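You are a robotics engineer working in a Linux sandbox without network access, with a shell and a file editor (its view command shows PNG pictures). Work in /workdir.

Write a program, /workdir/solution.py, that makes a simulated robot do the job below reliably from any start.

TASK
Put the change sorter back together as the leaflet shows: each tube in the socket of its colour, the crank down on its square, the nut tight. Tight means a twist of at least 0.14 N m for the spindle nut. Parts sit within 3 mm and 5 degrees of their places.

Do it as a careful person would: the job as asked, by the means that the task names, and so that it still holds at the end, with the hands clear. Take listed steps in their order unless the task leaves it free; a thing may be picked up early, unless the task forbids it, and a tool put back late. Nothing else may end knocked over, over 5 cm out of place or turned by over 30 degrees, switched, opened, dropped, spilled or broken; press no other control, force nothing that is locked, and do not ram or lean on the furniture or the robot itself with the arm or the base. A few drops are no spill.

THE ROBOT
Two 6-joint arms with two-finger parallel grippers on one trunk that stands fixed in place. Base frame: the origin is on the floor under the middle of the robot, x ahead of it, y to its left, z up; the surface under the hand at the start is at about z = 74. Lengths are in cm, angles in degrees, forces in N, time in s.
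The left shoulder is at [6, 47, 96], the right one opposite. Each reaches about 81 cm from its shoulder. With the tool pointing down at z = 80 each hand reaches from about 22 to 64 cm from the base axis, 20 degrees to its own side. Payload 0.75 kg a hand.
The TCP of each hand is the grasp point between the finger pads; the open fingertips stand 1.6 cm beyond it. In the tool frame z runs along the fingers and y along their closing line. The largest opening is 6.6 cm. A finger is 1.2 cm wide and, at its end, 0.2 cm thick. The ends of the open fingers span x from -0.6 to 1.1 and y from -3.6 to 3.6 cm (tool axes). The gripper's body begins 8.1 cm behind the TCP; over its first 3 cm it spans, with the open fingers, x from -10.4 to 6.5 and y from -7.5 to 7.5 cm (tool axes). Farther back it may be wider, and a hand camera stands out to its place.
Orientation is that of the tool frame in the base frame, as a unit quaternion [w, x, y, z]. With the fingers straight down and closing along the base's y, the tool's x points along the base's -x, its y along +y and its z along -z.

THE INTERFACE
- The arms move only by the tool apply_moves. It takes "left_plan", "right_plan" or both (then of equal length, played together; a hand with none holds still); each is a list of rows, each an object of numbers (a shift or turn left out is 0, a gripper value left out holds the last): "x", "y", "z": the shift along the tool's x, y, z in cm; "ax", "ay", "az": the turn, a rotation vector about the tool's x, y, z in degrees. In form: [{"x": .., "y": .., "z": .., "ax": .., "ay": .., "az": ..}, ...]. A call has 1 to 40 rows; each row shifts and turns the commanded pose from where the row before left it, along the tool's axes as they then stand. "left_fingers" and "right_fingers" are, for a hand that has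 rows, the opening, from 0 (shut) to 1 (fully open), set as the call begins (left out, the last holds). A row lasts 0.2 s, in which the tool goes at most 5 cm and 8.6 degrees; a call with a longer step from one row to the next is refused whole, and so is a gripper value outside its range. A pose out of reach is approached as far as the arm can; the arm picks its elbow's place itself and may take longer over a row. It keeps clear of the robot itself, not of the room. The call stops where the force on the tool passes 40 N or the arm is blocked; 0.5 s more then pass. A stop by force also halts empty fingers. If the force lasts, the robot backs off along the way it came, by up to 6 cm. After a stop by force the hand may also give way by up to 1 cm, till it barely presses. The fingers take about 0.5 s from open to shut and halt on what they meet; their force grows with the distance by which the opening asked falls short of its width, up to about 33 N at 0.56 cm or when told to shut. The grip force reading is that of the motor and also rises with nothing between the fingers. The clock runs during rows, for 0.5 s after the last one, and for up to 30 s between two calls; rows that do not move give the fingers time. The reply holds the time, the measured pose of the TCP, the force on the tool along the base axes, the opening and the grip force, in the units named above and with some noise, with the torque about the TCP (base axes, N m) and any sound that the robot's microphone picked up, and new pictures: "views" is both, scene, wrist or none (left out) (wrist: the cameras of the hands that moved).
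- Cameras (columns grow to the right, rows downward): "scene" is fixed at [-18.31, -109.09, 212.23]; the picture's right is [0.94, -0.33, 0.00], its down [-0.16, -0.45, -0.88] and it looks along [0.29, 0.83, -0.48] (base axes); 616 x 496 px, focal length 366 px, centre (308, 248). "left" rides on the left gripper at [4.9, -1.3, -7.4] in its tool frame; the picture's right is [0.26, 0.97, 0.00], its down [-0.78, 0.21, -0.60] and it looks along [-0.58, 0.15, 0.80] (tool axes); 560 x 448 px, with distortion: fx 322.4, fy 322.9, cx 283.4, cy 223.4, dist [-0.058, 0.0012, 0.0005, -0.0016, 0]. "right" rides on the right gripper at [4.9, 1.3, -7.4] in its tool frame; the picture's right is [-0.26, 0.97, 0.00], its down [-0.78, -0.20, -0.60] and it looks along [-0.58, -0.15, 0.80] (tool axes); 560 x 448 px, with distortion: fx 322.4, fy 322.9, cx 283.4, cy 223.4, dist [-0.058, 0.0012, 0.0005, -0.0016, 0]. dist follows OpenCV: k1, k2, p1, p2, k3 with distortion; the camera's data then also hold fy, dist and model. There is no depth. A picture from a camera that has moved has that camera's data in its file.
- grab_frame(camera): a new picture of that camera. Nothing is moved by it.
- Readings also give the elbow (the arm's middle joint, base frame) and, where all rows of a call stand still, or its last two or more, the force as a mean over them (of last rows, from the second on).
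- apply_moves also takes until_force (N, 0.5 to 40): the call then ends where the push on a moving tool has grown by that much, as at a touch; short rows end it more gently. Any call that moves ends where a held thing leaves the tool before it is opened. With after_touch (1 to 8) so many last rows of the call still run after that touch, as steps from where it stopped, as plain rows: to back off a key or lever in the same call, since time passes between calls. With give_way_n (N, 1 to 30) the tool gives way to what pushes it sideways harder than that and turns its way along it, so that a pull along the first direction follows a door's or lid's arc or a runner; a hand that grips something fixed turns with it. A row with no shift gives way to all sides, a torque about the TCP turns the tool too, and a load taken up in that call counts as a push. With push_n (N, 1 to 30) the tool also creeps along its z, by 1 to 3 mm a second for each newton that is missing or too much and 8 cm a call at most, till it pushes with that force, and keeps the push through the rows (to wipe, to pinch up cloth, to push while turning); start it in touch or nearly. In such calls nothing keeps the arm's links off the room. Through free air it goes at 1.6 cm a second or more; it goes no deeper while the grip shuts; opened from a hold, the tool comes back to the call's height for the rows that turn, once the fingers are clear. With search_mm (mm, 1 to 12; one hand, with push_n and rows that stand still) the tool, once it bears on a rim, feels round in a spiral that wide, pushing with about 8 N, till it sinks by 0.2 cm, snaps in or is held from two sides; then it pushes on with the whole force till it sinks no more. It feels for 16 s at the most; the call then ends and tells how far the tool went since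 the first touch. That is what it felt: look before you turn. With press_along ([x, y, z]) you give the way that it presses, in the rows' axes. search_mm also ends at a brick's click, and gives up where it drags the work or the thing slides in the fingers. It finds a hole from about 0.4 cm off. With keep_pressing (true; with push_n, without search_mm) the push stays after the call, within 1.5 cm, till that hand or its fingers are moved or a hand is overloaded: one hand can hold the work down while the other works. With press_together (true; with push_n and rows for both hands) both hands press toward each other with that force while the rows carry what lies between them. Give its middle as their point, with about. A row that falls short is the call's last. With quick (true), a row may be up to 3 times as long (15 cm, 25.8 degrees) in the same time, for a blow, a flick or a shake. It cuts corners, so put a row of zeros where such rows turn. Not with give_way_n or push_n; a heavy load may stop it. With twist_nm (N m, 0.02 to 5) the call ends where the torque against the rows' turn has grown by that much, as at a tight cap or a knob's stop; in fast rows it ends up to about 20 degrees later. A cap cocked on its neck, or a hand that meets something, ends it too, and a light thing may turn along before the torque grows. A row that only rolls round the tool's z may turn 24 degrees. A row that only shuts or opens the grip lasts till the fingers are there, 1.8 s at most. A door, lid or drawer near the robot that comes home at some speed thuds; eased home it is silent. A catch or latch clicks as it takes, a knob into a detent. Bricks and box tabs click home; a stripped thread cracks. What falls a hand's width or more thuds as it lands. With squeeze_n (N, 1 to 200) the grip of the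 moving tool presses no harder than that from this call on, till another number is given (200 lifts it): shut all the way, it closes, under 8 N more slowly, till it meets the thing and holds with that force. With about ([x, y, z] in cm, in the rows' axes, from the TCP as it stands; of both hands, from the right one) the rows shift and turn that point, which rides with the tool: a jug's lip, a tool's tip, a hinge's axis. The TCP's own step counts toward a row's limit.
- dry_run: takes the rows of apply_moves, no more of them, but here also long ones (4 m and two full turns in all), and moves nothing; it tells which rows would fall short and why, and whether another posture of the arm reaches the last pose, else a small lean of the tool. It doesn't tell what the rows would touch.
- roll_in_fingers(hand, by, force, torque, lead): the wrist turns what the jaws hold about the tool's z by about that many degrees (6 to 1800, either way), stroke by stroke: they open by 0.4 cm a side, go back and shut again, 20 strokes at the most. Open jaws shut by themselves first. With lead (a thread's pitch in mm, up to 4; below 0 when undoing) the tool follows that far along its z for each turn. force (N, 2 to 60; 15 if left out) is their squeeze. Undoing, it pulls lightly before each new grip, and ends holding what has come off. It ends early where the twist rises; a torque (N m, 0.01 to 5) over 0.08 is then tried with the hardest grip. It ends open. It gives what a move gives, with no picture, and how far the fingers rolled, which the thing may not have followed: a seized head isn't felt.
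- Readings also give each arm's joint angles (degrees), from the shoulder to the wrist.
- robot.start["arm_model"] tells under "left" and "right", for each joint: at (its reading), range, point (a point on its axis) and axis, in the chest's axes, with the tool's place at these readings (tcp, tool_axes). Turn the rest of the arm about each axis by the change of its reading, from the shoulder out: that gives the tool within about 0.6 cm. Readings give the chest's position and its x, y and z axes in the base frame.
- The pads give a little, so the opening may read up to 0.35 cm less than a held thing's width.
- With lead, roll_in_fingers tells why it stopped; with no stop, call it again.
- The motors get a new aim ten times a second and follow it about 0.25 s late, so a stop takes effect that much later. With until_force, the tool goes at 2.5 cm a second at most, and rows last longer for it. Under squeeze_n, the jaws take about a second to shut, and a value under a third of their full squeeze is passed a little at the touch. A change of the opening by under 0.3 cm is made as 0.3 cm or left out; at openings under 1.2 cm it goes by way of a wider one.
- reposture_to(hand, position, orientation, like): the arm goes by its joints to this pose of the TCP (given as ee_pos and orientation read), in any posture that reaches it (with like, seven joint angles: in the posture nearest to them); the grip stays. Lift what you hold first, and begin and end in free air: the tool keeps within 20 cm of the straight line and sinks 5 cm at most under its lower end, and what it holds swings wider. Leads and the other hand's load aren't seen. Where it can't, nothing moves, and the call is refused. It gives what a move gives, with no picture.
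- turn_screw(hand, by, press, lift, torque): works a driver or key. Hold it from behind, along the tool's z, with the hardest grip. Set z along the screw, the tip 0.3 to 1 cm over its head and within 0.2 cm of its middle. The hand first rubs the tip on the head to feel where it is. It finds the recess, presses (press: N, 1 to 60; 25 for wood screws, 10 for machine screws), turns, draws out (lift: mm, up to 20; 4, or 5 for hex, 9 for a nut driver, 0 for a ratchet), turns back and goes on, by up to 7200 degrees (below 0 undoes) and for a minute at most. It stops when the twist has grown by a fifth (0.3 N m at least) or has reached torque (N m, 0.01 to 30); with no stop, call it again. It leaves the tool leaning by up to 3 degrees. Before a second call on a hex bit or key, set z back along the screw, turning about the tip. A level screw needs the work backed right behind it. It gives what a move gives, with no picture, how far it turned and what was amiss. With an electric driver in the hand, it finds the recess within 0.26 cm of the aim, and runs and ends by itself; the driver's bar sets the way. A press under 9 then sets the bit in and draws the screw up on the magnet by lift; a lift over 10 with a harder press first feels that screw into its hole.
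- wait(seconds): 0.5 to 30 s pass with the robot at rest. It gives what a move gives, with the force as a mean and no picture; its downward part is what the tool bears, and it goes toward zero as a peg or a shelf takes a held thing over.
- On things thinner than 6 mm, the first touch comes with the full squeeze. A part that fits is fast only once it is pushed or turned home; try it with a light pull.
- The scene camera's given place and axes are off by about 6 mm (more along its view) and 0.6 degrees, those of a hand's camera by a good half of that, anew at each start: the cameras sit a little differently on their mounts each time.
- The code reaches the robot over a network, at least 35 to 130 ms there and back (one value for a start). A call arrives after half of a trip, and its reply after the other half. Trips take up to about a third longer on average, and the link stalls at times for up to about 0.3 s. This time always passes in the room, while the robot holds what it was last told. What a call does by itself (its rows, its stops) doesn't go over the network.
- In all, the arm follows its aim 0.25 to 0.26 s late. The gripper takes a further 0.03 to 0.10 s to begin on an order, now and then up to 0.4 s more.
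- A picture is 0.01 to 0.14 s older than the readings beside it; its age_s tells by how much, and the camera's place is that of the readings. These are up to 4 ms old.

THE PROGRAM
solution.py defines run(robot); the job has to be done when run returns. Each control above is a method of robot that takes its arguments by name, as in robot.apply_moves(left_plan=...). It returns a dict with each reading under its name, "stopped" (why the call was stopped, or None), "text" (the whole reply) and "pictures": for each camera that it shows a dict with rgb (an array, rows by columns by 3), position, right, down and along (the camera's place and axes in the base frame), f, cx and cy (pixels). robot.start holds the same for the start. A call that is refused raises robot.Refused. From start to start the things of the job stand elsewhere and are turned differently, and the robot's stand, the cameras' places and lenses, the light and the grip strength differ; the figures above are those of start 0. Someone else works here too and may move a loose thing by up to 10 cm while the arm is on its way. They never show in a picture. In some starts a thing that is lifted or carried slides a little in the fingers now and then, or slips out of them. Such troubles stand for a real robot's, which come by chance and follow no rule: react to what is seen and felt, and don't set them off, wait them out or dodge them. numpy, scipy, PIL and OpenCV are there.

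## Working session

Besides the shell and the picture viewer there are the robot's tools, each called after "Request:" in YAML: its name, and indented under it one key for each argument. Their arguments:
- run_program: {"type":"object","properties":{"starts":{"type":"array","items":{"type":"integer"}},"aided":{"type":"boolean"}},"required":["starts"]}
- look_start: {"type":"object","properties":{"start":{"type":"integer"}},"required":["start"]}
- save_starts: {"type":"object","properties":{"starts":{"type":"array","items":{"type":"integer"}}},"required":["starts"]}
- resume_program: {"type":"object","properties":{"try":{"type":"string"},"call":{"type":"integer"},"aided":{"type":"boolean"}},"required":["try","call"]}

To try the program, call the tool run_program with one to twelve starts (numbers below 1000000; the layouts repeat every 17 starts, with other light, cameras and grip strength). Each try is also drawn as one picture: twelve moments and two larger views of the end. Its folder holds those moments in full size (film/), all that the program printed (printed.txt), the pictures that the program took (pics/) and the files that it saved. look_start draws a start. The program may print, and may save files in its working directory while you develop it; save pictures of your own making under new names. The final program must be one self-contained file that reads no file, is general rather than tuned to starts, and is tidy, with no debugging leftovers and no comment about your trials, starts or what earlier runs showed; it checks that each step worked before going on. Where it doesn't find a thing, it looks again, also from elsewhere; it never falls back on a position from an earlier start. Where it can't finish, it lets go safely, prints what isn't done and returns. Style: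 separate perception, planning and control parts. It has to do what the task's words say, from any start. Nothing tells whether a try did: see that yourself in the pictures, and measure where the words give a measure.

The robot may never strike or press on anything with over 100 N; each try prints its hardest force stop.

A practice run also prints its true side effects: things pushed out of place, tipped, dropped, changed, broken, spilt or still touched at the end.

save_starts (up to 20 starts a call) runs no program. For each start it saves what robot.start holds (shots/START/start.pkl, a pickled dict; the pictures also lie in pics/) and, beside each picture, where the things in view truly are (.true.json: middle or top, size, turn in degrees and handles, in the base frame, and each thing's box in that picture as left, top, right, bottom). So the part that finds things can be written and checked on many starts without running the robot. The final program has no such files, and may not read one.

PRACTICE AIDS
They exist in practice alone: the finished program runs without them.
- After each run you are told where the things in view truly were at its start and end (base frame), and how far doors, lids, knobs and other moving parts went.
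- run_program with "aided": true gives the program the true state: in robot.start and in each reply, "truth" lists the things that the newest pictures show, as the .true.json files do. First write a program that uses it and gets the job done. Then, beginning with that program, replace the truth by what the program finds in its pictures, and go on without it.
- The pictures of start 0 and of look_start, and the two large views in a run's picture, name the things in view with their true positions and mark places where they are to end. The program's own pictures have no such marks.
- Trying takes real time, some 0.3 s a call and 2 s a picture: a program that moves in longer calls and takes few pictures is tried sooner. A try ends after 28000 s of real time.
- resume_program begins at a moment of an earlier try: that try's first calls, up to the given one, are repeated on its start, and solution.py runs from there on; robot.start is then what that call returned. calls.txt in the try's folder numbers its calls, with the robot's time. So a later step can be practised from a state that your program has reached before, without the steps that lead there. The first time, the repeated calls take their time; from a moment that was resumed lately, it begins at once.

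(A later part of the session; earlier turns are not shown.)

```bash
cd /workdir; cat src/j_assembly.py
```

```text
# =============================================================================
# Control: the steps of the job
# =============================================================================

class Assembly:
    """Takes each part to its seat, in the leaflet's order."""

    ATTEMPTS, TRIES_TO_A_GRASP = 16, 3
    SHIELD_TIPS = np.arange(-48, 49, 6)

    def __init__(self, bench):
        self.bench, self.world = bench, bench.world

    def prepare(self):
        for arm in self.bench.arms.values():
            arm.take_over()
        self.bench.look(*HANDS)
        self.bench.survey()
        self.bench.front = min(self.bench.points_on(name, 200)[:, 0].min() for name in PARTS)

    def is_seated(self, name, seat):
        """Whether a part is, as last seen, down on a seat all round."""
        if not (self.world.knows(name) and self.world.knows(seat.host)) or self.world.holders[name] in HANDS:
            return False
        part, offset = PARTS[name], inverse(seat.pose) @ self.world.pose(name, seat.host)
        offset = shift(z=np.clip(-offset[2, 3], 0, seat.thread)) @ offset
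        level = part.key[1][2]
        points = [(0, 0, level), *product(*zip(part.shape.low[:2], part.shape.high[:2]), [level])]
        moves = transform(offset, np.array(points)) - points
        return (np.abs(moves[:, 2]).max() < 0.4 and np.linalg.norm(moves[0]) < 0.5
                and abs(wrap(yaw_of(offset), seat.turns)) < 10)

    def plan(self, name):
        """The transfer that takes a part to its seat, or nearer to it."""
        bench, world, seat = self.bench, self.world, SEATS[name]
        part, pose, obstacles = PARTS[name], world.pose(name), bench.obstacles(without=[name])
        linkages, fallen = world.linkages.values(), lean_of(pose) > FALLEN
        any_way = part._replace(grasps=[*part.grasps, *part.righting.grasps])
        if name == 'disc':
            seat = looking_ahead(linkages, world.pose(seat.host), seat, PARTS['crank'], SEATS['crank'])
        task = pose, world.pose(seat.host), seat, obstacles
        if name == 'shield':
            task = linkages, any_way if fallen else part, *task, self.SHIELD_TIPS
            direct = plan_transfer(*task)
            if direct.cost < 25:
                return direct
            best = cheapest([direct, plan_passing(*task)])
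            if best.hand is None and fallen:
                return plan_transfer(*task[:3], world.pose('stand'), STAND_SEAT, *task[5:])
            return best
        direct = plan_transfer(linkages, part, *task)
        if direct.cost < 9 and not fallen:
            return direct
        detour = NO_TRANSFER if fallen else plan_relay(linkages, part, *task, bench.random)
        if detour.hand is None and (fallen or direct.hand is None):
            detour = plan_righting(linkages, any_way, pose, obstacles, bench.random)
        return detour if detour.cost + 3 * (not fallen) < direct.cost else direct

    def take_hold(self, name, transfer):
        """Shuts the fingers on a part; returns its pose in the hand."""
        bench, world, hand, grasp = self.bench, self.world, transfer.hand, transfer.grasp
        arm, linkage, holder = bench.arms[hand], world.linkages[hand], world.holders[name]
        note('pick', name, hand, transfer.cost, 'lean %.0f tip %.0f' % (180 - lean_of(grasp.pose), transfer.tip), transfer.seat and transfer.seat.host)

        def taken():
            return world.pose(name) @ transfer.offset @ tipping(grasp, transfer.tip)

        def tool(back):
            return taken() @ grasp.pose @ shift(z=-back)

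        postures = linkage.solve(np.array([tool(APPROACH), tool(0)]))
        if holder not in HANDS:
            bench.make_way(hand, postures)
        if not bench.travel(hand, postures[0], grasp.opening, holder not in HANDS):
            raise Trouble(f'no way to the {name}')
        if name not in bench.look(hand):
            bench.vision.misses[name] += 1
            raise Trouble(f'the {name} is not where it was')
        if np.isinf(station_costs(linkage, [grasp], taken()[None], LIFT, bench.obstacles(without=[name]), leeway=0.2)):
            raise Trouble(f'the {name} has been moved')
        bench.glide(hand, tool(3.5))
        bench.look(hand)
        if bench.vision.misses[name]:
            raise Trouble(f'the {name} is not where it was')
        bench.settle(hand, tool(1.0), 0.15, tries=2)
        bench.glide(hand, tool(0), 0.4, learn=False)
        miss = pose_twist(inverse(world.pose(hand)) @ tool(0)) * [1, 0, 1, 0, 1, 0]
        if transfer.tip:
            if lean_of(world.pose(name)) > FALLEN:
                arm.shut(10)
            x, y, z = ((world.pose(name) @ transfer.offset - taken()) @ grasp.hinge)[:3, 3]
            bench.glide(hand, shift(x, y, max(z, 0)) @ tool(0), 0.5, learn=False)
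        arm.shut()
        note('grip', name, arm.opening, grasp.width, miss)
        if not max(grasp.width - 0.6, 0.08) < arm.opening < grasp.width + 0.35:
            bench.vision.misses[name] += 1
            raise Trouble(f'the fingers missed the {name}')
        return twist_pose(miss) @ inverse(grasp.pose)

    def pick(self, name, transfer):
        """Takes hold of a part and lifts it clear."""
        bench, world, hand, grasp = self.bench, self.world, transfer.hand, transfer.grasp
        holder = world.holders[name]
        world.put(name, hand, self.take_hold(name, transfer), 0)
        pivot = adjoint(shift(*grasp.pose[:3, 3]))
        world.loosen(name, world.play(name, 0.15, 0.04) + pivot @ covariance(0, (0, 0, PARTS[name].swivel)) @ pivot.T)
        if holder in HANDS:
            bench.arms[holder].set_fingers(grasp.opening)
            bench.back_off(holder)
        else:
            way = world.pose(name) @ grasp.hinge if transfer.tip else np.eye(4)
            bench.glide(hand, shift(*LIFT * way[:3, 2]) @ world.pose(hand), 1.0)
        bench.look(hand)

    def pass_on(self, name, meeting, transfer):
        """Holds a part out at this pose, where the other hand takes it."""
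        giver = self.world.holders[name]
        if not self.bench.travel(giver, self.world.linkages[giver].solve(meeting @ self.world.pose(giver, name))):
            raise Trouble(f'no way to pass the {name} on')
        self.bench.look(giver)
        self.pick(name, transfer)

    def deliver(self, name, seat):
        """Takes a held part to a seat; if its grasp is no good for that, back to the table."""
        delivery = Delivery(self.bench, name, seat)
        if np.isinf(delivery.cost):
            delivery = Delivery(self.bench, name, self.parking(name))
        delivery.approach()
        checkpoint('hover ' + name)
        try:
            delivery.insert()
        except Trouble as trouble:
            note('trouble in seat', trouble)
            if self.grips(delivery.hand, name):
                delivery.rise_to(rise_over(delivery.seat))
                raise
        delivery.release()
        self.confirm(delivery)

    def confirm(self, delivery):
        """Looks, if need be from several sides, whether a part has gone into its place."""
        bench, name = self.bench, delivery.name
        seen = name in bench.look(*delivery.cameras)
        for hand in (delivery.hand, OTHER_HAND[delivery.hand], delivery.hand):
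            note('released', name, seen, pose_twist(delivery.offset()), self.is_seated(name, delivery.seat))
            if seen and (delivery.seat.host == 'table' or self.is_seated(name, delivery.seat)):
                return
            delivery.expect(0.5)
            seen = bench.inspect(hand, name)
        if not seen:
            bench.vision.lose(name)

    def parking(self, name):
        """A seat where a held part can be left."""
        if name == 'shield':
            return STAND_SEAT
        part, obstacles = PARTS[name], self.bench.obstacles(without=[name])
        seats = table_seats(part, (*part.righting.tilts, *part.righting.sides), obstacles, self.bench.random, 20)
        linkage = self.world.linkages[self.world.holders[name]]
        parked = plan_set_down(linkage, grasp_on(self.world, name), seats, obstacles)
        if np.isinf(parked.cost):
            raise Trouble(f'no room to set the {name} down')
        return parked.seat

    def grips(self, hand, name):
        thinnest = min(grasp.width for grasp in (*PARTS[name].grasps, *PARTS[name].righting.grasps))
        return self.bench.arms[hand].opening > max(thinnest - 0.6, 0.08)

    def recover(self):
        """Brings the hands, and what is known of them, back to a safe state."""
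        bench, world = self.bench, self.world
        for hand, arm in bench.arms.items():
            arm.hold()
            for name in bench.held(hand):
                if not self.grips(hand, name):
                    bench.vision.lose(name)
            room = bench.obstacles().arm_clearance(world.linkages[hand], arm.joints, bench.carried(hand))
            if room < 1.5 and not bench.held(hand):
                arm.set_fingers(min(arm.opening + 1.0, FULL_OPENING))
                bench.back_off(hand)

    def drag(self, drag):
        """Draws the base along by one of its posts."""
        bench, world, hand = self.bench, self.world, drag.transfer.hand
        bench.make_way(hand, world.linkages[hand].solve(drag.places @ drag.transfer.grasp.pose))
        self.take_hold('base', drag.transfer)
        grip = world.pose(hand, 'base')
        try:
            if gap(world.pose('base'), drag.places[0])[0] > 0.8:
                raise Trouble('the base has been moved')
            tools = world.pose('base') @ inverse(drag.places[0]) @ drag.places @ grip
            bench.arms[hand].follow(bench.reach(hand, tools), learn=False)
            note('dragged', pose_twist(inverse(tools[-1]) @ world.pose(hand)), bench.arms[hand].reply[hand + '_force'])
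            bench.glide(hand, world.pose(hand), learn=False)
        finally:
            world.put('base', 'table', upright(world.pose(hand) @ inverse(grip)), on_table(1.0, 5))
            bench.arms[hand].set_fingers(drag.transfer.grasp.opening)
            bench.back_off(hand)
        if not bench.inspect(hand, 'base'):
            bench.vision.lose('base')
        note('base', world.knows('base') and pose_twist(inverse(drag.places[-1]) @ world.pose('base')))

    def clear_away(self, name, places):
        """Moves a part to a spot on the table that the base does not pass on its way through these places."""
        obstacles = self.bench.obstacles(without=[name])
        # Hung under the table, the base takes up the spots and hinders no hand.
        obstacles.bodies += [(PARTS['base'].shape, place @ DOWN) for place in places[::-3]]
        transfer = plan_righting(self.world.linkages.values(), PARTS[name], self.world.pose(name),
                                 obstacles, self.bench.random)
        if transfer.hand is None:
            raise Trouble(f'no room for the {name}')
        self.pick(name, transfer)
        self.deliver(name, transfer.seat)

    def load(self):
        """The base and the parts on it, by name, as bodies in its frame."""
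        return {name: (PARTS[name].shape, self.world.pose(name, 'base')) for name in self.world.parts()
                if 'base' in (name, self.world.holders[name])}

    def move_base(self, ease):
        """Draws the base nearer and round if this measure of its pose is below 0."""
        bench, world = self.bench, self.world
        for _ in range(self.ATTEMPTS):
            try:
                bench.survey()
                note('facing', world.pose('base')[:2, 3], yaw_of(world.pose('base')), ease(world.pose('base')))
                if ease(world.pose('base')) > 0:
                    return
                for name in bench.held('left') + bench.held('right'):
                    self.deliver(name, self.parking(name))
                bench.survey()
                load = self.load()
                loose = {name: (PARTS[name].shape, world.pose(name)) for name in SEATS if name not in (*load, 'shield')}
                drag = plan_drag(world.linkages.values(), world.pose('base'), ease, load.values(), loose,
                                 bench.obstacles(without=[*load, *loose]))
                if drag.places is None:
                    return
                if drag.blockers:
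                    self.clear_away(drag.blockers[0], drag.places)
                else:
                    self.drag(drag)
            except Trouble as trouble:
                print(f'While moving the base: {trouble}.')
                note('trouble', trouble)
                self.recover()

    def bring_within_reach(self, name):
        """Looks again at a part that offers no grasp and, if it lies on the base, moves the base for it."""
        bench, world, part = self.bench, self.world, PARTS[name]
        hand = 'left' if world.pose(name)[1, 3] > 0 else 'right'
        if not any(bench.inspect(hand, name) for _ in range(2)):
            return bench.vision.lose(name)
        middle = transform(world.pose(name, 'base'), part.shape.centre[None])[0]
        if (np.abs(middle) < PARTS['base'].shape.high).all() and 'rail' not in bench.vision.fitted:
            world.hand_over(name, 'base', 0)
            others = Obstacles(0, [body for other, body in self.load().items() if other != name])
            self.move_base(ease_of_rider(world.linkages.values(), part, world.pose(name, 'base'), others))

    def find_square(self):
        """Looks how the disc stands, since it turns freely on the spindle."""
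        bench, world = self.bench, self.world
        points = transform(world.pose('disc'), HUB_SQUARE.samples)
        hands = sorted(HANDS, key=lambda hand: np.linalg.norm(world.pose(hand)[:3, 3] - points[0]))
        for hand, may_stay in zip([*hands[:1], *hands], (True, False, False)):
            if bench.view(hand, points, np.ones(len(points)), NEAR_VIEW._replace(may_stay=may_stay)):
                bench.look(hand)
                if bench.vision.find_square(bench.pictures[0]):
                    return

    def refit_tubes(self):
        """Sets in again any tube that has been knocked in its socket, for as long as the rail is not on."""
        bench, vision = self.bench, self.bench.vision
        for name in TUBES:
            if (name in vision.fitted and 'rail' not in vision.fitted and vision.misses[name]
                    and not any(bench.inspect(hand, name) for hand in HANDS) and vision.misses[name] > 1):
                print(f'The {name} is no longer in its place.')
                del vision.fitted[name]
                vision.lose(name)
                self.fit(name)

    def fit(self, name):
        """Works on a part, from wherever it is found to be, until it is seen in its seat."""
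        bench, world, seat, tries = self.bench, self.world, SEATS[name], 0
        for _ in range(self.ATTEMPTS):
            try:
                if not any(map(bench.held, HANDS)):
                    self.refit_tubes()
                bench.survey()
                if self.is_seated(name, SEATS[name]):
                    world.hand_over(name, SEATS[name].host, 0)
                    if SEATS[name].thread:
                        Tightening(bench).run()
                    bench.vision.fitted[name] = world.pose(name, 'base')
                    return
                if name in TUBES:
                    self.move_base(ease_of_seats)
                if world.holders[name] not in HANDS:
                    if name == 'crank':
                        self.find_square()
                    transfer = self.plan(name)
                    if transfer.hand is None:
                        self.bring_within_reach(name)
                        raise Trouble('there was no grasp for it')
                    seat, tries = transfer.seat, 0
                    self.pick(name, transfer)
                    if transfer.passing:
                        self.pass_on(name, *transfer.passing)
                if tries:
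                    world.unsettle(0.3)
                tries += 1
                self.deliver(name, seat if tries <= self.TRIES_TO_A_GRASP else self.parking(name))
            except Trouble as trouble:
                print(f'While fitting the {name}: {trouble}.')
                note('trouble', trouble)
                self.recover()
        raise Defeat(f'the {name} could not be fitted')

    def centre_crank(self):
        """Puts the crank square on the disc again if it has been turned since it was fitted."""
        turned = yaw_of(inverse(self.bench.vision.fitted['crank']) @ self.world.pose('crank', 'base'))
        note('crank turned', turned)
        for _ in range(3 if abs(turned) > 2 else 0):
            try:
                self.bench.survey()
                return Centring(self.bench).run()
            except Trouble as trouble:
                print(f'While centring the crank: {trouble}.')
                self.recover()

    def withdraw(self):
        """Sets down what the hands still hold, and takes them clear of the work."""
        self.bench.wary = False
        for _ in range(3):
            try:
                self.recover()
                for hand in HANDS:
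                    for name in self.bench.held(hand):
                        self.deliver(name, self.parking(name))
                if all([self.bench.rest(hand) for hand in HANDS]):
                    return
            except Trouble as trouble:
                print(f'While clearing the hands: {trouble}.')

    def run(self):
        """Does the job as far as it can; returns the parts that are not fitted."""
        pending = list(SEATS)
        try:
            self.prepare()
            checkpoint('surveyed')
            self.move_base(ease_of_seats)
            pending[:len(TUBES)] = plan_order(self.world.linkages.values(), self.world.pose('base'))
            for name in list(pending):
                self.fit(name)
                pending.remove(name)
                checkpoint('done ' + name)
            self.centre_crank()
            for hand in HANDS:
                self.bench.inspect(hand, 'base')
        except (Trouble, Defeat) as reason:
            print(f'Stopped: {reason}.')
        self.withdraw()
        return [name for name, seat in SEATS.items()
                if name in pending or self.bench.vision.misses[name] > 2 or not self.is_seated(name, seat)]


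def run(robot):
    undone = Assembly(Workbench(robot)).run()
    print('Not done: ' + ', '.join(undone) + '.' if undone else 'The change sorter is together and its nut is tight.')
```

```bash
cd /workdir; cat dev/e27.py; cat dev/rec.py; cat dev/lib.py; cat dev/v2.py; cat dev/mk.sh; cat dev/mkcp.py; ls runs | tail -15
```

```text
# dev: full job; made-up drops for start numbers 100..299; resumes
import re as _re
_S=int(_re.search(r'start(\d+)',_os.getcwd()).group(1))
_rng=np.random.default_rng(_S);_drops={};_skip=set()
if 100<=_S<300:
    for _n in SEATS:
        if _rng.random()<(0.35 if 'tube' in _n else 0.65):
            _u=_rng.random();_drops[_n]=5 if _u<.3 else 7+int(_rng.integers(4,12)) if _u<.9 else 7+int(_rng.integers(12,25))
_send0=Arm._send
def _send(self,rows,**o):
    held=_G['job'].bench.held(self.hand) if 'job' in _G else []
    if held and held[0] in _drops and len(rows)>3:
        name=held[0];d=_drops[name]
        if d>=len(rows): _drops[name]-=len(rows)
        else:
            del _drops[name]
            _send0(self,rows[:max(d,1)],**o)
            self.note(self.robot.apply_moves(**{self.hand+'_plan':[{}],self.hand+'_fingers':min((self.opening+1.0)/6.6,1)}))
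            self.take_over();self.shut();note('DROP',name,_G['job'].world.pose(name)[:3,3],self.opening)
            raise Trouble('made-up drop')
    _send0(self,rows,**o)
Arm._send=_send
_missing0=Workbench.missing
Workbench.missing=lambda s:[n for n in _missing0(s) if n not in _skip]
_fit0=Assembly.fit
def _fit(self,name):
    try: _fit0(self,name)
    except Defeat as e:
        note('DEFEAT',name,e)
        if not (100<=_S<300) or name in('bowl','disc','crank','nut'): raise
        _skip.add(name);self.bench.vision.searches.pop(name,None);self.bench.vision.last_poses.pop(name,None)
Assembly.fit=_fit
RESUME={108:('050_start108',329,['bowl']),111:('050_start111',288,['bowl']),110:('050_start110',200,['rail'])}
def run(robot):
    try:
        if robot.start['clock']>5:
            r,n,todo=RESUME[_S];_drops.clear();_skip.update(['quarter tube'] if _S==111 else [])
            j=begin(robot,(r,n));j.bench.vision.searches={}
            for a in j.bench.arms.values(): a.take_over()
            j.recover()
            if j.bench.vision.searches: j.bench.look('right')
            try:
                for n in todo: j.fit(n);checkpoint('done '+n)
            except (Trouble,Defeat) as e: note('TROUBLE',e)
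            j.withdraw()
        else:
            j=begin(robot);note('drops',_drops);note('UNDONE',j.run())
    except Exception: note(_tb.format_exc())

# ---- dev only: recorder, checkpoints
import pickle as _pk, time as _tm, os as _os, glob as _gl, traceback as _tb, copy as _cp
np.set_printoptions(precision=2,suppress=True,linewidth=200)
class Rec:
    def __init__(s,robot):
        s._r=robot;s.Refused=robot.Refused;s.start=robot.start;s.n=0;s.f=open('rec.pkl','wb');s.t0=_tm.time();s._put('start',{},robot.start)
    def _put(s,name,kw,r):
        r=dict(r);s.clock=r.get('clock',0);s.last=r
        if r.get('pictures'): r['pictures']={k:{**v,'rgb':cv2.imencode('.png',v['rgb'],[cv2.IMWRITE_PNG_COMPRESSION,1])[1]} for k,v in r['pictures'].items()}
        _pk.dump((name,kw,r,_tm.time()-s.t0),s.f);s.f.flush()
    def note(s,tag,x): _pk.dump(('note',tag,x,_tm.time()-s.t0),s.f);s.f.flush()
    def __getattr__(s,name):
        def call(**kw):
            s.n+=1;r=getattr(s._r,name)(**kw);s._put(name,kw,r);return r
        return call
_G={}
def _fmt(x):
    if isinstance(x,np.ndarray) and x.shape==(6,): return '[%.2f %.2f %.2f | %.1f %.1f %.1f]'%(*x[:3],*np.degrees(x[3:]))
    return '%.2f'%x if isinstance(x,float) else str(x)
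def note(*a):
    r=_G['robot'];open('log.txt','a').write('%3d %4.0f '%(r.n,r.clock)+' '.join(map(_fmt,a))+'\n')
def _plain(o,skip=()):
    return {k:v for k,v in o.__dict__.items() if k not in skip}
def _state():
    j=_G['job'];b=j.bench;w=b.world
    return dict(world=_plain(w,['linkages']),errors={h:w.linkages[h].errors for h in HANDS},vision=_plain(b.vision,['world','lenses','log','searches','first_looks']),
      lenses={h:_plain(b.vision.lenses[h]) for h in HANDS},arms={h:_plain(b.arms[h],['robot','on_reply','nominal','reply']) for h in HANDS},
      bench=_plain(b,['robot','world','vision','arms','pictures']),job=_plain(j,['bench','world']))
def _restore(robot,S):
    class R0: pass
    r0=R0();r0.start=dict(robot.start);r0.start['pictures']={h:dict(f=1,cx=1,cy=1,rgb=np.zeros((2,2,3))) for h in HANDS}
    b=Workbench(r0);j=Assembly(b);b.robot=robot;w=b.world;w.__dict__.update(S['world']);b.vision.__dict__.update(S['vision']);b.__dict__.update(S['bench']);j.__dict__.update(S['job'])
    for h in HANDS: w.linkages[h].errors=S['errors'][h];b.vision.lenses[h].__dict__.update(S['lenses'][h]);b.arms[h].__dict__.update(S['arms'][h]);b.arms[h].robot=robot
    b.vision.rough=S['vision'].get('rough',False)
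    if isinstance(b.vision.fitted,set): b.vision.fitted={n:w.pose(n,'base') for n in b.vision.fitted}
    return j
def checkpoint(tag):
    r=_G['robot'];_pk.dump(_state(),open('cp_%d.pkl'%r.n,'wb'));note('CHECKPOINT',tag)
_look0=Workbench.look
def _look(self,*hands):
    self.vision.log=[];r=_look0(self,*hands);rb=_G['robot'];w=self.world
    rb.note('look',dict(n=rb.n,state=_state(),log=[(h,n,tuple(s)) for h,n,s in self.vision.log]))
    open('looks.txt','a').write('%3d '%rb.n+' '.join('%s:%s %.2f/%.2f/%.2f%s'%(h[0],n[:4],s.shown,s.edges,s.colours,'' if is_good(s) else '!') for h,n,s in self.vision.log)+'\n')
    return r
Workbench.look=_look
def begin(robot,resume=None):
    robot=_G['robot']=Rec(robot)
    if resume:
        robot.n=resume[1];j=_restore(robot,_pk.load(open(_gl.glob('/workdir/runs/%s*'%resume[0])[0]+'/cp_%d.pkl'%resume[1],'rb')))
    else: j=Assembly(Workbench(robot))
    _G['job']=j;return j
"""dev: loads the src modules into one namespace"""
import os;os.environ['OMP_NUM_THREADS']=os.environ['OPENBLAS_NUM_THREADS']='1'
import glob,sys,time,pickle
sys.path.insert(0,'/workdir/dev')
for _f in sorted(glob.glob('/workdir/src/*.py')): exec(compile(open(_f).read(),_f,'exec'))
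np.set_printoptions(precision=2,suppress=True,linewidth=200)
TRUE={'change sorter base':'base','front shield':'shield','coin rail':'rail','hopper bowl':'bowl','pocket disc':'disc','hand crank':'crank','spindle nut':'nut','shield stand':'stand'}
def true_poses(things):
    out={}
    for t in things:
        n=TRUE.get(t['name'],t['name']);T=shift(*t['centre'][:2],t['foot_top_z'][0])@turn('z',t['yaw'])
        out[n]=T@{'bowl':shift(y=0.45),'crank':shift(x=-0.88)}.get(n,shift())
    if 'shield' in out and 'stand' not in out: out['stand']=out['shield']@shift(z=-.4)
    return out
def layout(s):
    import json
    return true_poses([t for c in ('scene','left','right') for t in json.load(open(f'/workdir/shots/{s%17}/pics/000_{c}.true.json'))['things']])
def records(run):
    d=run if os.path.isdir(str(run)) else glob.glob('/workdir/runs/%s*'%run)[0]
    out=[]
    with open(d+'/rec.pkl','rb') as f:
        while True:
            try: x=pickle.load(f)
            except (EOFError,pickle.UnpicklingError): break
            if x[0]!='note' and x[2].get('pictures'):
                for v in x[2]['pictures'].values(): v['rgb']=cv2.imdecode(v['rgb'],1)
            out.append(x)
    return out
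def montage(ims,cols,path='/workdir/v/a.png',scale=1,labels=None):
    ims=[cv2.resize(i,None,fx=scale,fy=scale,interpolation=cv2.INTER_AREA if scale<1 else cv2.INTER_CUBIC) for i in ims]
    h=max(i.shape[0] for i in ims);w=max(i.shape[1] for i in ims);out=np.zeros((h*-(-len(ims)//cols),w*cols,3),np.uint8)
    for k,i in enumerate(ims):
        y,x=k//cols*h,k%cols*w;out[y:y+i.shape[0],x:x+i.shape[1]]=i[:,:,::-1]
        cv2.putText(out,str(k if labels is None else labels[k]),(x+2,y+14),0,0.5,(0,255,255),1)
    cv2.imwrite(path,out)
def views(run):
    """(hand, reply) of each wrist picture"""
    return [(h,x[2]) for x in records(run) if x[0]!='note' and x[2].get('pictures') for h in x[2]['pictures'] if h!='scene']
def overlay(pic,items,scale=2):
    im=np.clip(pic.image*135,0,255).astype(np.uint8);im=cv2.resize(im,None,fx=scale,fy=scale,interpolation=cv2.INTER_CUBIC)
    for k,(sh,T) in enumerate(items):
        t=trace(sh,T,pic,[x for j,x in enumerate(items) if j!=k])
        for p,w in zip(t.pixels,t.weights): cv2.circle(im,tuple(np.round(((p+0.5)*scale-0.5)*16).astype(int)),10,(255,255,0) if w>.5 else (255,0,255),-1,cv2.LINE_AA,4)
    return im
def overlay_world(world,pic,scale=2): return overlay(pic,[(PARTS[n].shape,world.pose(n,pic.hand+' camera')) for n in world.parts()],scale)
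def plot(series,w=560,h=300,title=''):
    """series: list of (x,y,colour)"""
    X=np.concatenate([s[0] for s in series]);Y=np.concatenate([s[1] for s in series]);im=np.full((h,w,3),255,np.uint8)
    x0,x1,y0,y1=X.min(),X.max()+1e-9,Y.min(),Y.max()+1e-9
    for x,y,c in series:
        P=np.c_[(np.array(x)-x0)/(x1-x0)*(w-20)+10,h-10-(np.array(y)-y0)/(y1-y0)*(h-30)].astype(np.int32)
        cv2.polylines(im,[P],False,c,1)
        for p in P: cv2.circle(im,tuple(map(int,p)),2,c,-1)
    cv2.putText(im,'%s x %.2f..%.2f y %.2f..%.2f'%(title,x0,x1,y0,y1),(30,14),0,.45,(0,0,0),1);return im
def load_job(run,n=None):
    """job as it was after the look at call n (or the last), and that look's pictures"""
    R=records(run);G={'Workbench':type('W',(),{'look':0}),'np':np}
    looks=[(i,x[2]) for i,x in enumerate(R) if x[0]=='note' and x[1]=='look' and (n is None or x[2]['n']<=n)];i,L=looks[-1]
    src=open('/workdir/dev/rec.py').read();src=src[src.index('def _restore'):src.index('def checkpoint')];exec(src,globals())
    reply=[x for x in R[:i] if x[0]=='apply_moves'][-1][2]
    class Rb: start=reply
    j=_restore(Rb,L['state']);pics=[j.bench.vision.develop(h,reply['pictures'][h]) for h in HANDS if h in reply['pictures']];j.bench.pictures=pics
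    return j,pics
def note(*a): print(*[np.r_[x[:3],np.degrees(x[3:])] if isinstance(x,np.ndarray) and x.shape==(6,) else x for x in a])
def checkpoint(*a): pass
from lib import *
# usage: v2.py run n1 n2 ... : pictures of the looks at these calls, with the world overlaid
run=sys.argv[1];ims=[];lab=[]
for n in sys.argv[2:]:
    raw=n.endswith('r');n=int(n.rstrip('r'))
    j,p=load_job(run,n)
    for pic in p: ims.append(overlay(pic,[],1.4) if raw else overlay_world(j.world,pic,1.4));lab.append('%d %s'%(n,pic.hand))
montage(ims,2,labels=lab)
#!/bin/sh
cd /workdir; cat src/*.py dev/rec.py $1 > solution.py; python3 -c "import ast;ast.parse(open('solution.py').read())"
"""dev: writes a checkpoint from the state after a look: mkcp.py run call [lost name]"""
from lib import *
run,n=sys.argv[1],int(sys.argv[2])
R=records(run);L=[x[2] for x in R if x[0]=='note' and x[1]=='look']
S=[l for l in L if l['n']>=n][0];print(S['n'])
pickle.dump(S['state'],open(glob.glob('/workdir/runs/%s*'%run)[0]+'/cp_%d.pkl'%S['n'],'wb'))
if sys.argv[3:]:
    j,_=load_job(run,n-1);print(j.world.pose(sys.argv[3]).round(3).tolist())
058_start397
058_start398
058_start399
059_start398
059_start400
059_start401
059_start402
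059_start403
059_start404
059_start405
059_start406
059_start407
059_start409
059_start410
059_start411
```

```bash
cd /workdir; d=runs/059_start409; grep -n "" $d/log.txt | awk -F: '$1>0' | sed -n '/done shield/,$p' | head -90 | cut -c1-220; echo; awk '$1>=190 && $1<=240' $d/looks.txt | cut -c1-260
```

```text
75:193  505 CHECKPOINT done shield
76:193  505 pick rail left 2.45 lean 10 tip 0 table
77:200  520 grip rail 0.35 0.36 [0.02 -0.00 -0.01 | 0.0 -0.0 -0.0]
78:202  523 station rail table left 0.54 0.00
79:206  532 CHECKPOINT hover rail
80:207  534 home rail [0.08 -0.07 0.08 | 0.0 -0.1 -0.2]
81:210  538 released rail True [-0.07 -0.09 -0.00 | -0.0 -0.0 -0.1] True
82:210  538 pick rail right 2.45 lean 20 tip 0 base
83:219  561 grip rail 0.35 0.36 [0.06 0.00 -0.01 | 0.0 0.1 0.0]
84:221  564 station rail base right 1.25 0.00
85:226  580 CHECKPOINT hover rail
86:228  583 aimed rail [0.17 0.14 1.95 | 0.3 -0.2 0.1]
87:230  586 landed rail 0 [-0.16 -0.22 0.18 | 0.7 6.9 -0.6] -1.08 False
88:234  593 aimed rail [-0.05 -0.11 1.66 | -0.0 0.1 -0.6]
89:236  596 landed rail 1 [-0.16 -0.20 0.67 | -0.2 3.6 -0.9] -0.59 False
90:240  603 aimed rail [-0.07 0.06 1.79 | 0.1 -0.0 -0.5]
91:242  606 landed rail 2 [-0.26 -0.23 0.26 | -0.4 7.0 -1.0] -1.00 False
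92:246  612 aimed rail [0.02 -0.16 1.78 | 0.1 0.1 1.2]
93:248  616 landed rail 3 [-0.15 -0.24 1.12 | 0.4 2.6 0.7] -0.14 False
94:252  622 aimed rail [-0.07 -0.24 1.47 | -0.2 0.1 -1.1]
95:254  625 landed rail 4 [-0.23 -0.06 0.57 | 0.2 6.6 -1.2] -0.69 False
96:258  631 aimed rail [0.22 0.03 1.85 | 0.3 -0.0 -1.2]
97:260  635 landed rail 5 [-0.17 -0.10 0.63 | 0.6 6.0 -1.5] -0.63 False
98:263  640 aimed rail [0.09 0.11 1.84 | 0.2 0.0 1.1]
99:265  643 landed rail 6 [-0.18 -0.13 0.48 | 0.1 6.8 0.5] -0.78 False
100:269  650 aimed rail [-0.13 0.10 1.68 | -0.1 0.1 0.6]
101:271  653 landed rail 7 [-0.08 0.18 1.04 | 0.5 0.0 0.9] -0.22 False
102:273  656 trouble in seat the rail does not go in
103:274  658 trouble the rail does not go in
104:276  659 station rail base right 1.42 0.00
105:280  666 CHECKPOINT hover rail
106:281  668 aimed rail [0.04 -0.01 1.70 | 0.0 0.0 -0.1]
107:283  672 landed rail 0 [-0.18 0.44 0.82 | 2.0 4.3 -0.0] -0.44 False
108:286  677 aimed rail [-0.05 0.02 1.71 | -0.0 0.1 0.3]
109:288  680 landed rail 1 [0.06 0.06 1.42 | 0.5 -0.2 -0.1] 0.16 False
110:292  686 aimed rail [-0.04 -0.08 1.76 | 0.1 0.1 -0.0]
111:294  690 landed rail 2 [-0.01 0.03 1.40 | 0.6 -0.1 0.1] 0.14 False
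112:298  696 aimed rail [-0.04 -0.10 1.91 | 0.3 0.3 0.1]
113:300  699 landed rail 3 [0.08 -0.03 1.37 | 0.6 -0.1 0.3] 0.11 False
114:303  704 aimed rail [-0.14 -0.13 1.79 | -0.2 0.0 0.1]
115:305  707 landed rail 4 [0.13 0.03 1.41 | 0.8 -0.2 -0.0] 0.15 False
116:308  712 aimed rail [0.20 0.04 1.73 | 0.0 -0.1 2.6]
117:310  715 landed rail 5 [0.15 -0.06 1.43 | 0.5 -0.3 2.5] 0.17 False
118:314  721 aimed rail [-0.15 0.25 1.78 | -0.0 -0.1 -1.3]
119:316  724 landed rail 6 [-0.25 0.35 1.45 | 1.2 -0.2 -1.5] 0.19 False
120:319  729 aimed rail [-0.02 -0.10 1.67 | 0.2 -0.0 -0.7]
121:321  732 landed rail 7 [0.03 -0.08 1.50 | 0.5 -0.3 -0.9] 0.24 False
122:323  735 trouble in seat the rail does not go in
123:324  737 trouble the rail does not go in
124:326  738 station rail base right 3.33 0.00
125:330  745 CHECKPOINT hover rail
126:331  747 aimed rail [0.07 0.04 1.86 | 0.2 -0.1 -0.2]
127:333  750 landed rail 0 [-0.39 0.43 1.57 | 3.4 -0.7 -0.9] 0.31 False
128:336  754 aimed rail [-0.01 0.07 1.80 | -0.2 -0.1 0.0]
129:338  758 landed rail 1 [0.16 0.16 1.61 | 1.3 -0.5 -0.5] 0.35 False
130:341  762 aimed rail [0.09 0.03 1.83 | 0.1 -0.1 -0.2]
131:343  766 landed rail 2 [0.20 0.09 1.61 | 1.4 -0.3 -0.7] 0.35 False
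132:347  771 aimed rail [-0.08 -0.11 1.92 | 0.2 -0.1 1.0]
133:349  775 landed rail 3 [-0.00 0.05 1.61 | 1.5 -0.1 0.8] 0.35 False
134:353  780 aimed rail [-0.05 0.09 1.94 | 0.4 -0.0 1.3]
135:355  784 landed rail 4 [-0.06 -0.07 1.28 | 0.4 -0.2 1.0] 0.02 False
136:359  789 aimed rail [0.16 -0.07 1.93 | 0.1 -0.1 -1.4]
137:361  793 landed rail 5 [0.12 0.07 1.62 | 1.2 -0.2 -1.7] 0.36 False
138:365  798 aimed rail [0.01 -0.02 1.97 | 0.3 -0.2 1.1]
139:367  802 landed rail 6 [0.11 -0.15 1.27 | 0.5 -0.1 0.9] 0.01 False
140:371  807 aimed rail [0.14 -0.30 1.91 | 0.1 0.0 -0.7]
141:373  811 landed rail 7 [0.13 -0.46 1.03 | 0.2 0.1 -1.0] -0.23 False
142:375  814 trouble in seat the rail does not go in
143:376  815 trouble the rail does not go in
144:378  817 station rail table right 0.54 0.00
145:382  826 CHECKPOINT hover rail
146:383  828 home rail [0.16 -0.11 0.15 | 0.3 -0.5 -0.2]
147:386  832 released rail True [0.00 0.15 -0.73 | 20.0 0.4 2.2] True
148:386  832 pick rail right 2.71 lean 20 tip 0 base
149:394  845 grip rail 0.35 0.36 [-0.00 -0.00 -0.03 | -0.0 -0.1 -0.0]
150:396  847 station rail base right 1.29 0.00
151:400  857 CHECKPOINT hover rail
152:402  860 aimed rail [0.08 0.03 1.91 | 0.1 -0.2 -0.0]
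153:404  863 landed rail 0 [-0.19 -0.21 0.31 | -0.1 6.3 -0.4] -0.95 False
154:408  869 aimed rail [-0.06 0.00 1.58 | -0.1 0.4 0.1]
155:410  873 landed rail 1 [-0.13 -0.27 0.46 | -0.3 5.3 -0.4] -0.80 False
156:414  878 aimed rail [0.16 -0.04 1.78 | 0.2 -0.1 -0.6]
157:416  882 landed rail 2 [-0.03 -0.15 0.51 | 0.1 4.9 -1.0] -0.75 False
158:420  888 aimed rail [0.09 0.01 1.68 | -0.2 0.1 0.6]
159:422  891 landed rail 3 [-0.29 -0.35 0.41 | -0.4 5.9 0.4] -0.85 False
160:426  897 aimed rail [0.27 -0.28 1.67 | -0.3 0.2 0.8]
161:428  901 landed rail 4 [-0.00 -0.41 0.27 | -0.5 0.6 1.0] -0.99 True
162:429  903 home rail [0.14 -0.19 0.11 | 0.1 0.1 -0.4]
163:432  907 released rail True [0.23 -0.16 -0.01 | 5.3 0.9 0.3] True
164:432  907 CHECKPOINT done rail

193 l:base 0.60/0.68/0.84 l:bowl 0.27/0.80/1.00 l:quar 0.58/0.84/0.97 l:dime 0.29/0.81/0.95 l:nick 0.59/0.76/0.82 l:penn 0.52/0.79/0.99 l:stan 0.15/0.75/0.93 l:shie 0.63/0.47/0.96 r:base 0.70/0.47/0.68 r:bowl 0.54/0.79/0.98 r:rail 0.85/0.62/0.97 r:quar 0.73/0.
195 l:rail 0.48/0.68/1.00 l:stan 0.86/0.69/0.99
197 l:rail 0.43/0.59/0.84 l:stan 0.86/0.72/0.99
202 l:rail 0.27/0.53/0.87 l:stan 0.14/0.71/1.00
204 l:rail 0.27/0.57/0.72 l:cran 0.21/0.79/1.00
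206 l:rail 0.27/0.57/0.71 l:cran 0.22/0.77/1.00
210 l:base 0.19/0.57/0.93 l:disc 0.13/0.92/1.00 l:rail 0.49/0.67/0.98 l:cran 0.53/0.72/1.00
213 r:rail 0.51/0.50/0.62
215 r:rail 0.45/0.51/0.63
221 r:rail 0.24/0.50/0.88
224 l:base 0.78/0.63/0.76 l:rail 0.89/0.31/0.00! l:dime 0.84/0.87/0.62 l:penn 0.39/0.76/0.97 l:shie 0.17/0.73/0.76 l:nut 1.00/0.78/1.00 l:cran 0.88/0.69/1.00 r:bowl 0.99/0.68/0.96 r:rail 0.23/0.54/0.89
226 l:base 0.79/0.64/0.74 l:rail 0.90/0.33/0.66! l:dime 0.84/0.87/0.53 l:penn 0.39/0.80/0.94 l:shie 0.17/0.72/0.75 l:nut 1.00/0.79/1.00 l:cran 0.88/0.69/1.00 r:bowl 0.91/0.66/0.97 r:rail 0.23/0.57/0.89
230 l:base 0.72/0.64/0.74 l:rail 0.59/0.45/0.63 l:dime 0.84/0.87/0.52 l:penn 0.39/0.78/0.95 l:nut 1.00/0.82/1.00 l:cran 0.88/0.70/1.00 r:bowl 0.87/0.64/0.98 r:rail 0.25/0.46/0.95
232 l:base 0.76/0.64/0.74 l:rail 0.89/0.37/0.53! l:dime 0.84/0.87/0.60 l:penn 0.39/0.75/0.92 l:shie 0.17/0.73/0.74 l:nut 1.00/0.81/1.00 l:cran 0.88/0.70/1.00 r:bowl 0.91/0.67/0.97 r:rail 0.25/0.44/1.00
236 l:base 0.72/0.66/0.74 l:rail 0.73/0.36/0.63! l:dime 0.84/0.87/0.54 l:penn 0.39/0.81/0.94 l:nut 1.00/0.82/1.00 l:cran 0.88/0.71/1.00 r:bowl 0.84/0.63/0.97 r:rail 0.27/0.45/0.93
238 l:base 0.76/0.65/0.73 l:rail 0.90/0.37/0.62! l:dime 0.84/0.88/0.58 l:penn 0.39/0.80/0.97 l:shie 0.17/0.72/0.74 l:nut 1.00/0.83/1.00 l:cran 0.88/0.71/1.00 r:bowl 0.87/0.66/0.98 r:rail 0.27/0.42/0.94
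```

```bash
cd /workdir; grep -n rail runs/059_start409/looks.txt | awk -F: '{print $2":"$3":"$4":"$5":"$6":"$7":"$8":"$9":"$10":"$11":"$12}' | awk '$1<=193' | sed -E 's/^ *([0-9]+).*(.:rail [^ ]+).*/\1 \2/' | tr '\n' ';'; python3 dev/v2.py 059_start409 193 195 197 202 206
```

```text
6 l:rail 1.00/0.69/1.00;8 l:rail 1.00/0.65/1.00;10 l:rail 1.00/0.76/1.00;17 l:rail 1.00/0.56/1.00;19 r:rail 0.80/0.56/1.00;21 r:rail 0.70/0.54/1.00;27 r:rail 0.62/0.50/1.00;43 l:rail 0.50/0.81/0.99;45 l:rail 0.43/0.78/0.99;50 l:rail 0.44/0.79/1.00;61 r:rail 0.69/0.58/1.00;63 r:rail 0.68/0.53/1.00;68 r:rail 0.19/0.63/1.00;102 r:rail 0.92/0.62/1.00;104 r:rail 0.78/0.55/1.00;109 r:rail 0.81/0.53/1.00;143 r:rail 0.73/0.49/1.00;145 r:rail 0.71/0.47/1.00;151 r:rail 0.35/0.47/1.00;179 r:rail 0.85/0.61/0.90;181 r:rail 0.85/0.61/0.88;185 r:rail 0.63/0.66/0.60;187 r:rail 0.26/0.55/0.97;189 r:rail 0.40/0.59/0.97;193 l:base 0.60/0.68/0.84 l:bowl 0.27/0.80/1.00 l:quar 0.58/0.84/0.97 l:dime 0.29/0.81/0.95 l:nick 0.59/0.76/0.82 l:penn 0.52/0.79/0.99 l:stan 0.15/0.75/0.93 l:shie 0.63/0.47/0.96 r:base 0.70/0.47/0.68 r:bowl 0.54/0.79/0.98 r;
```

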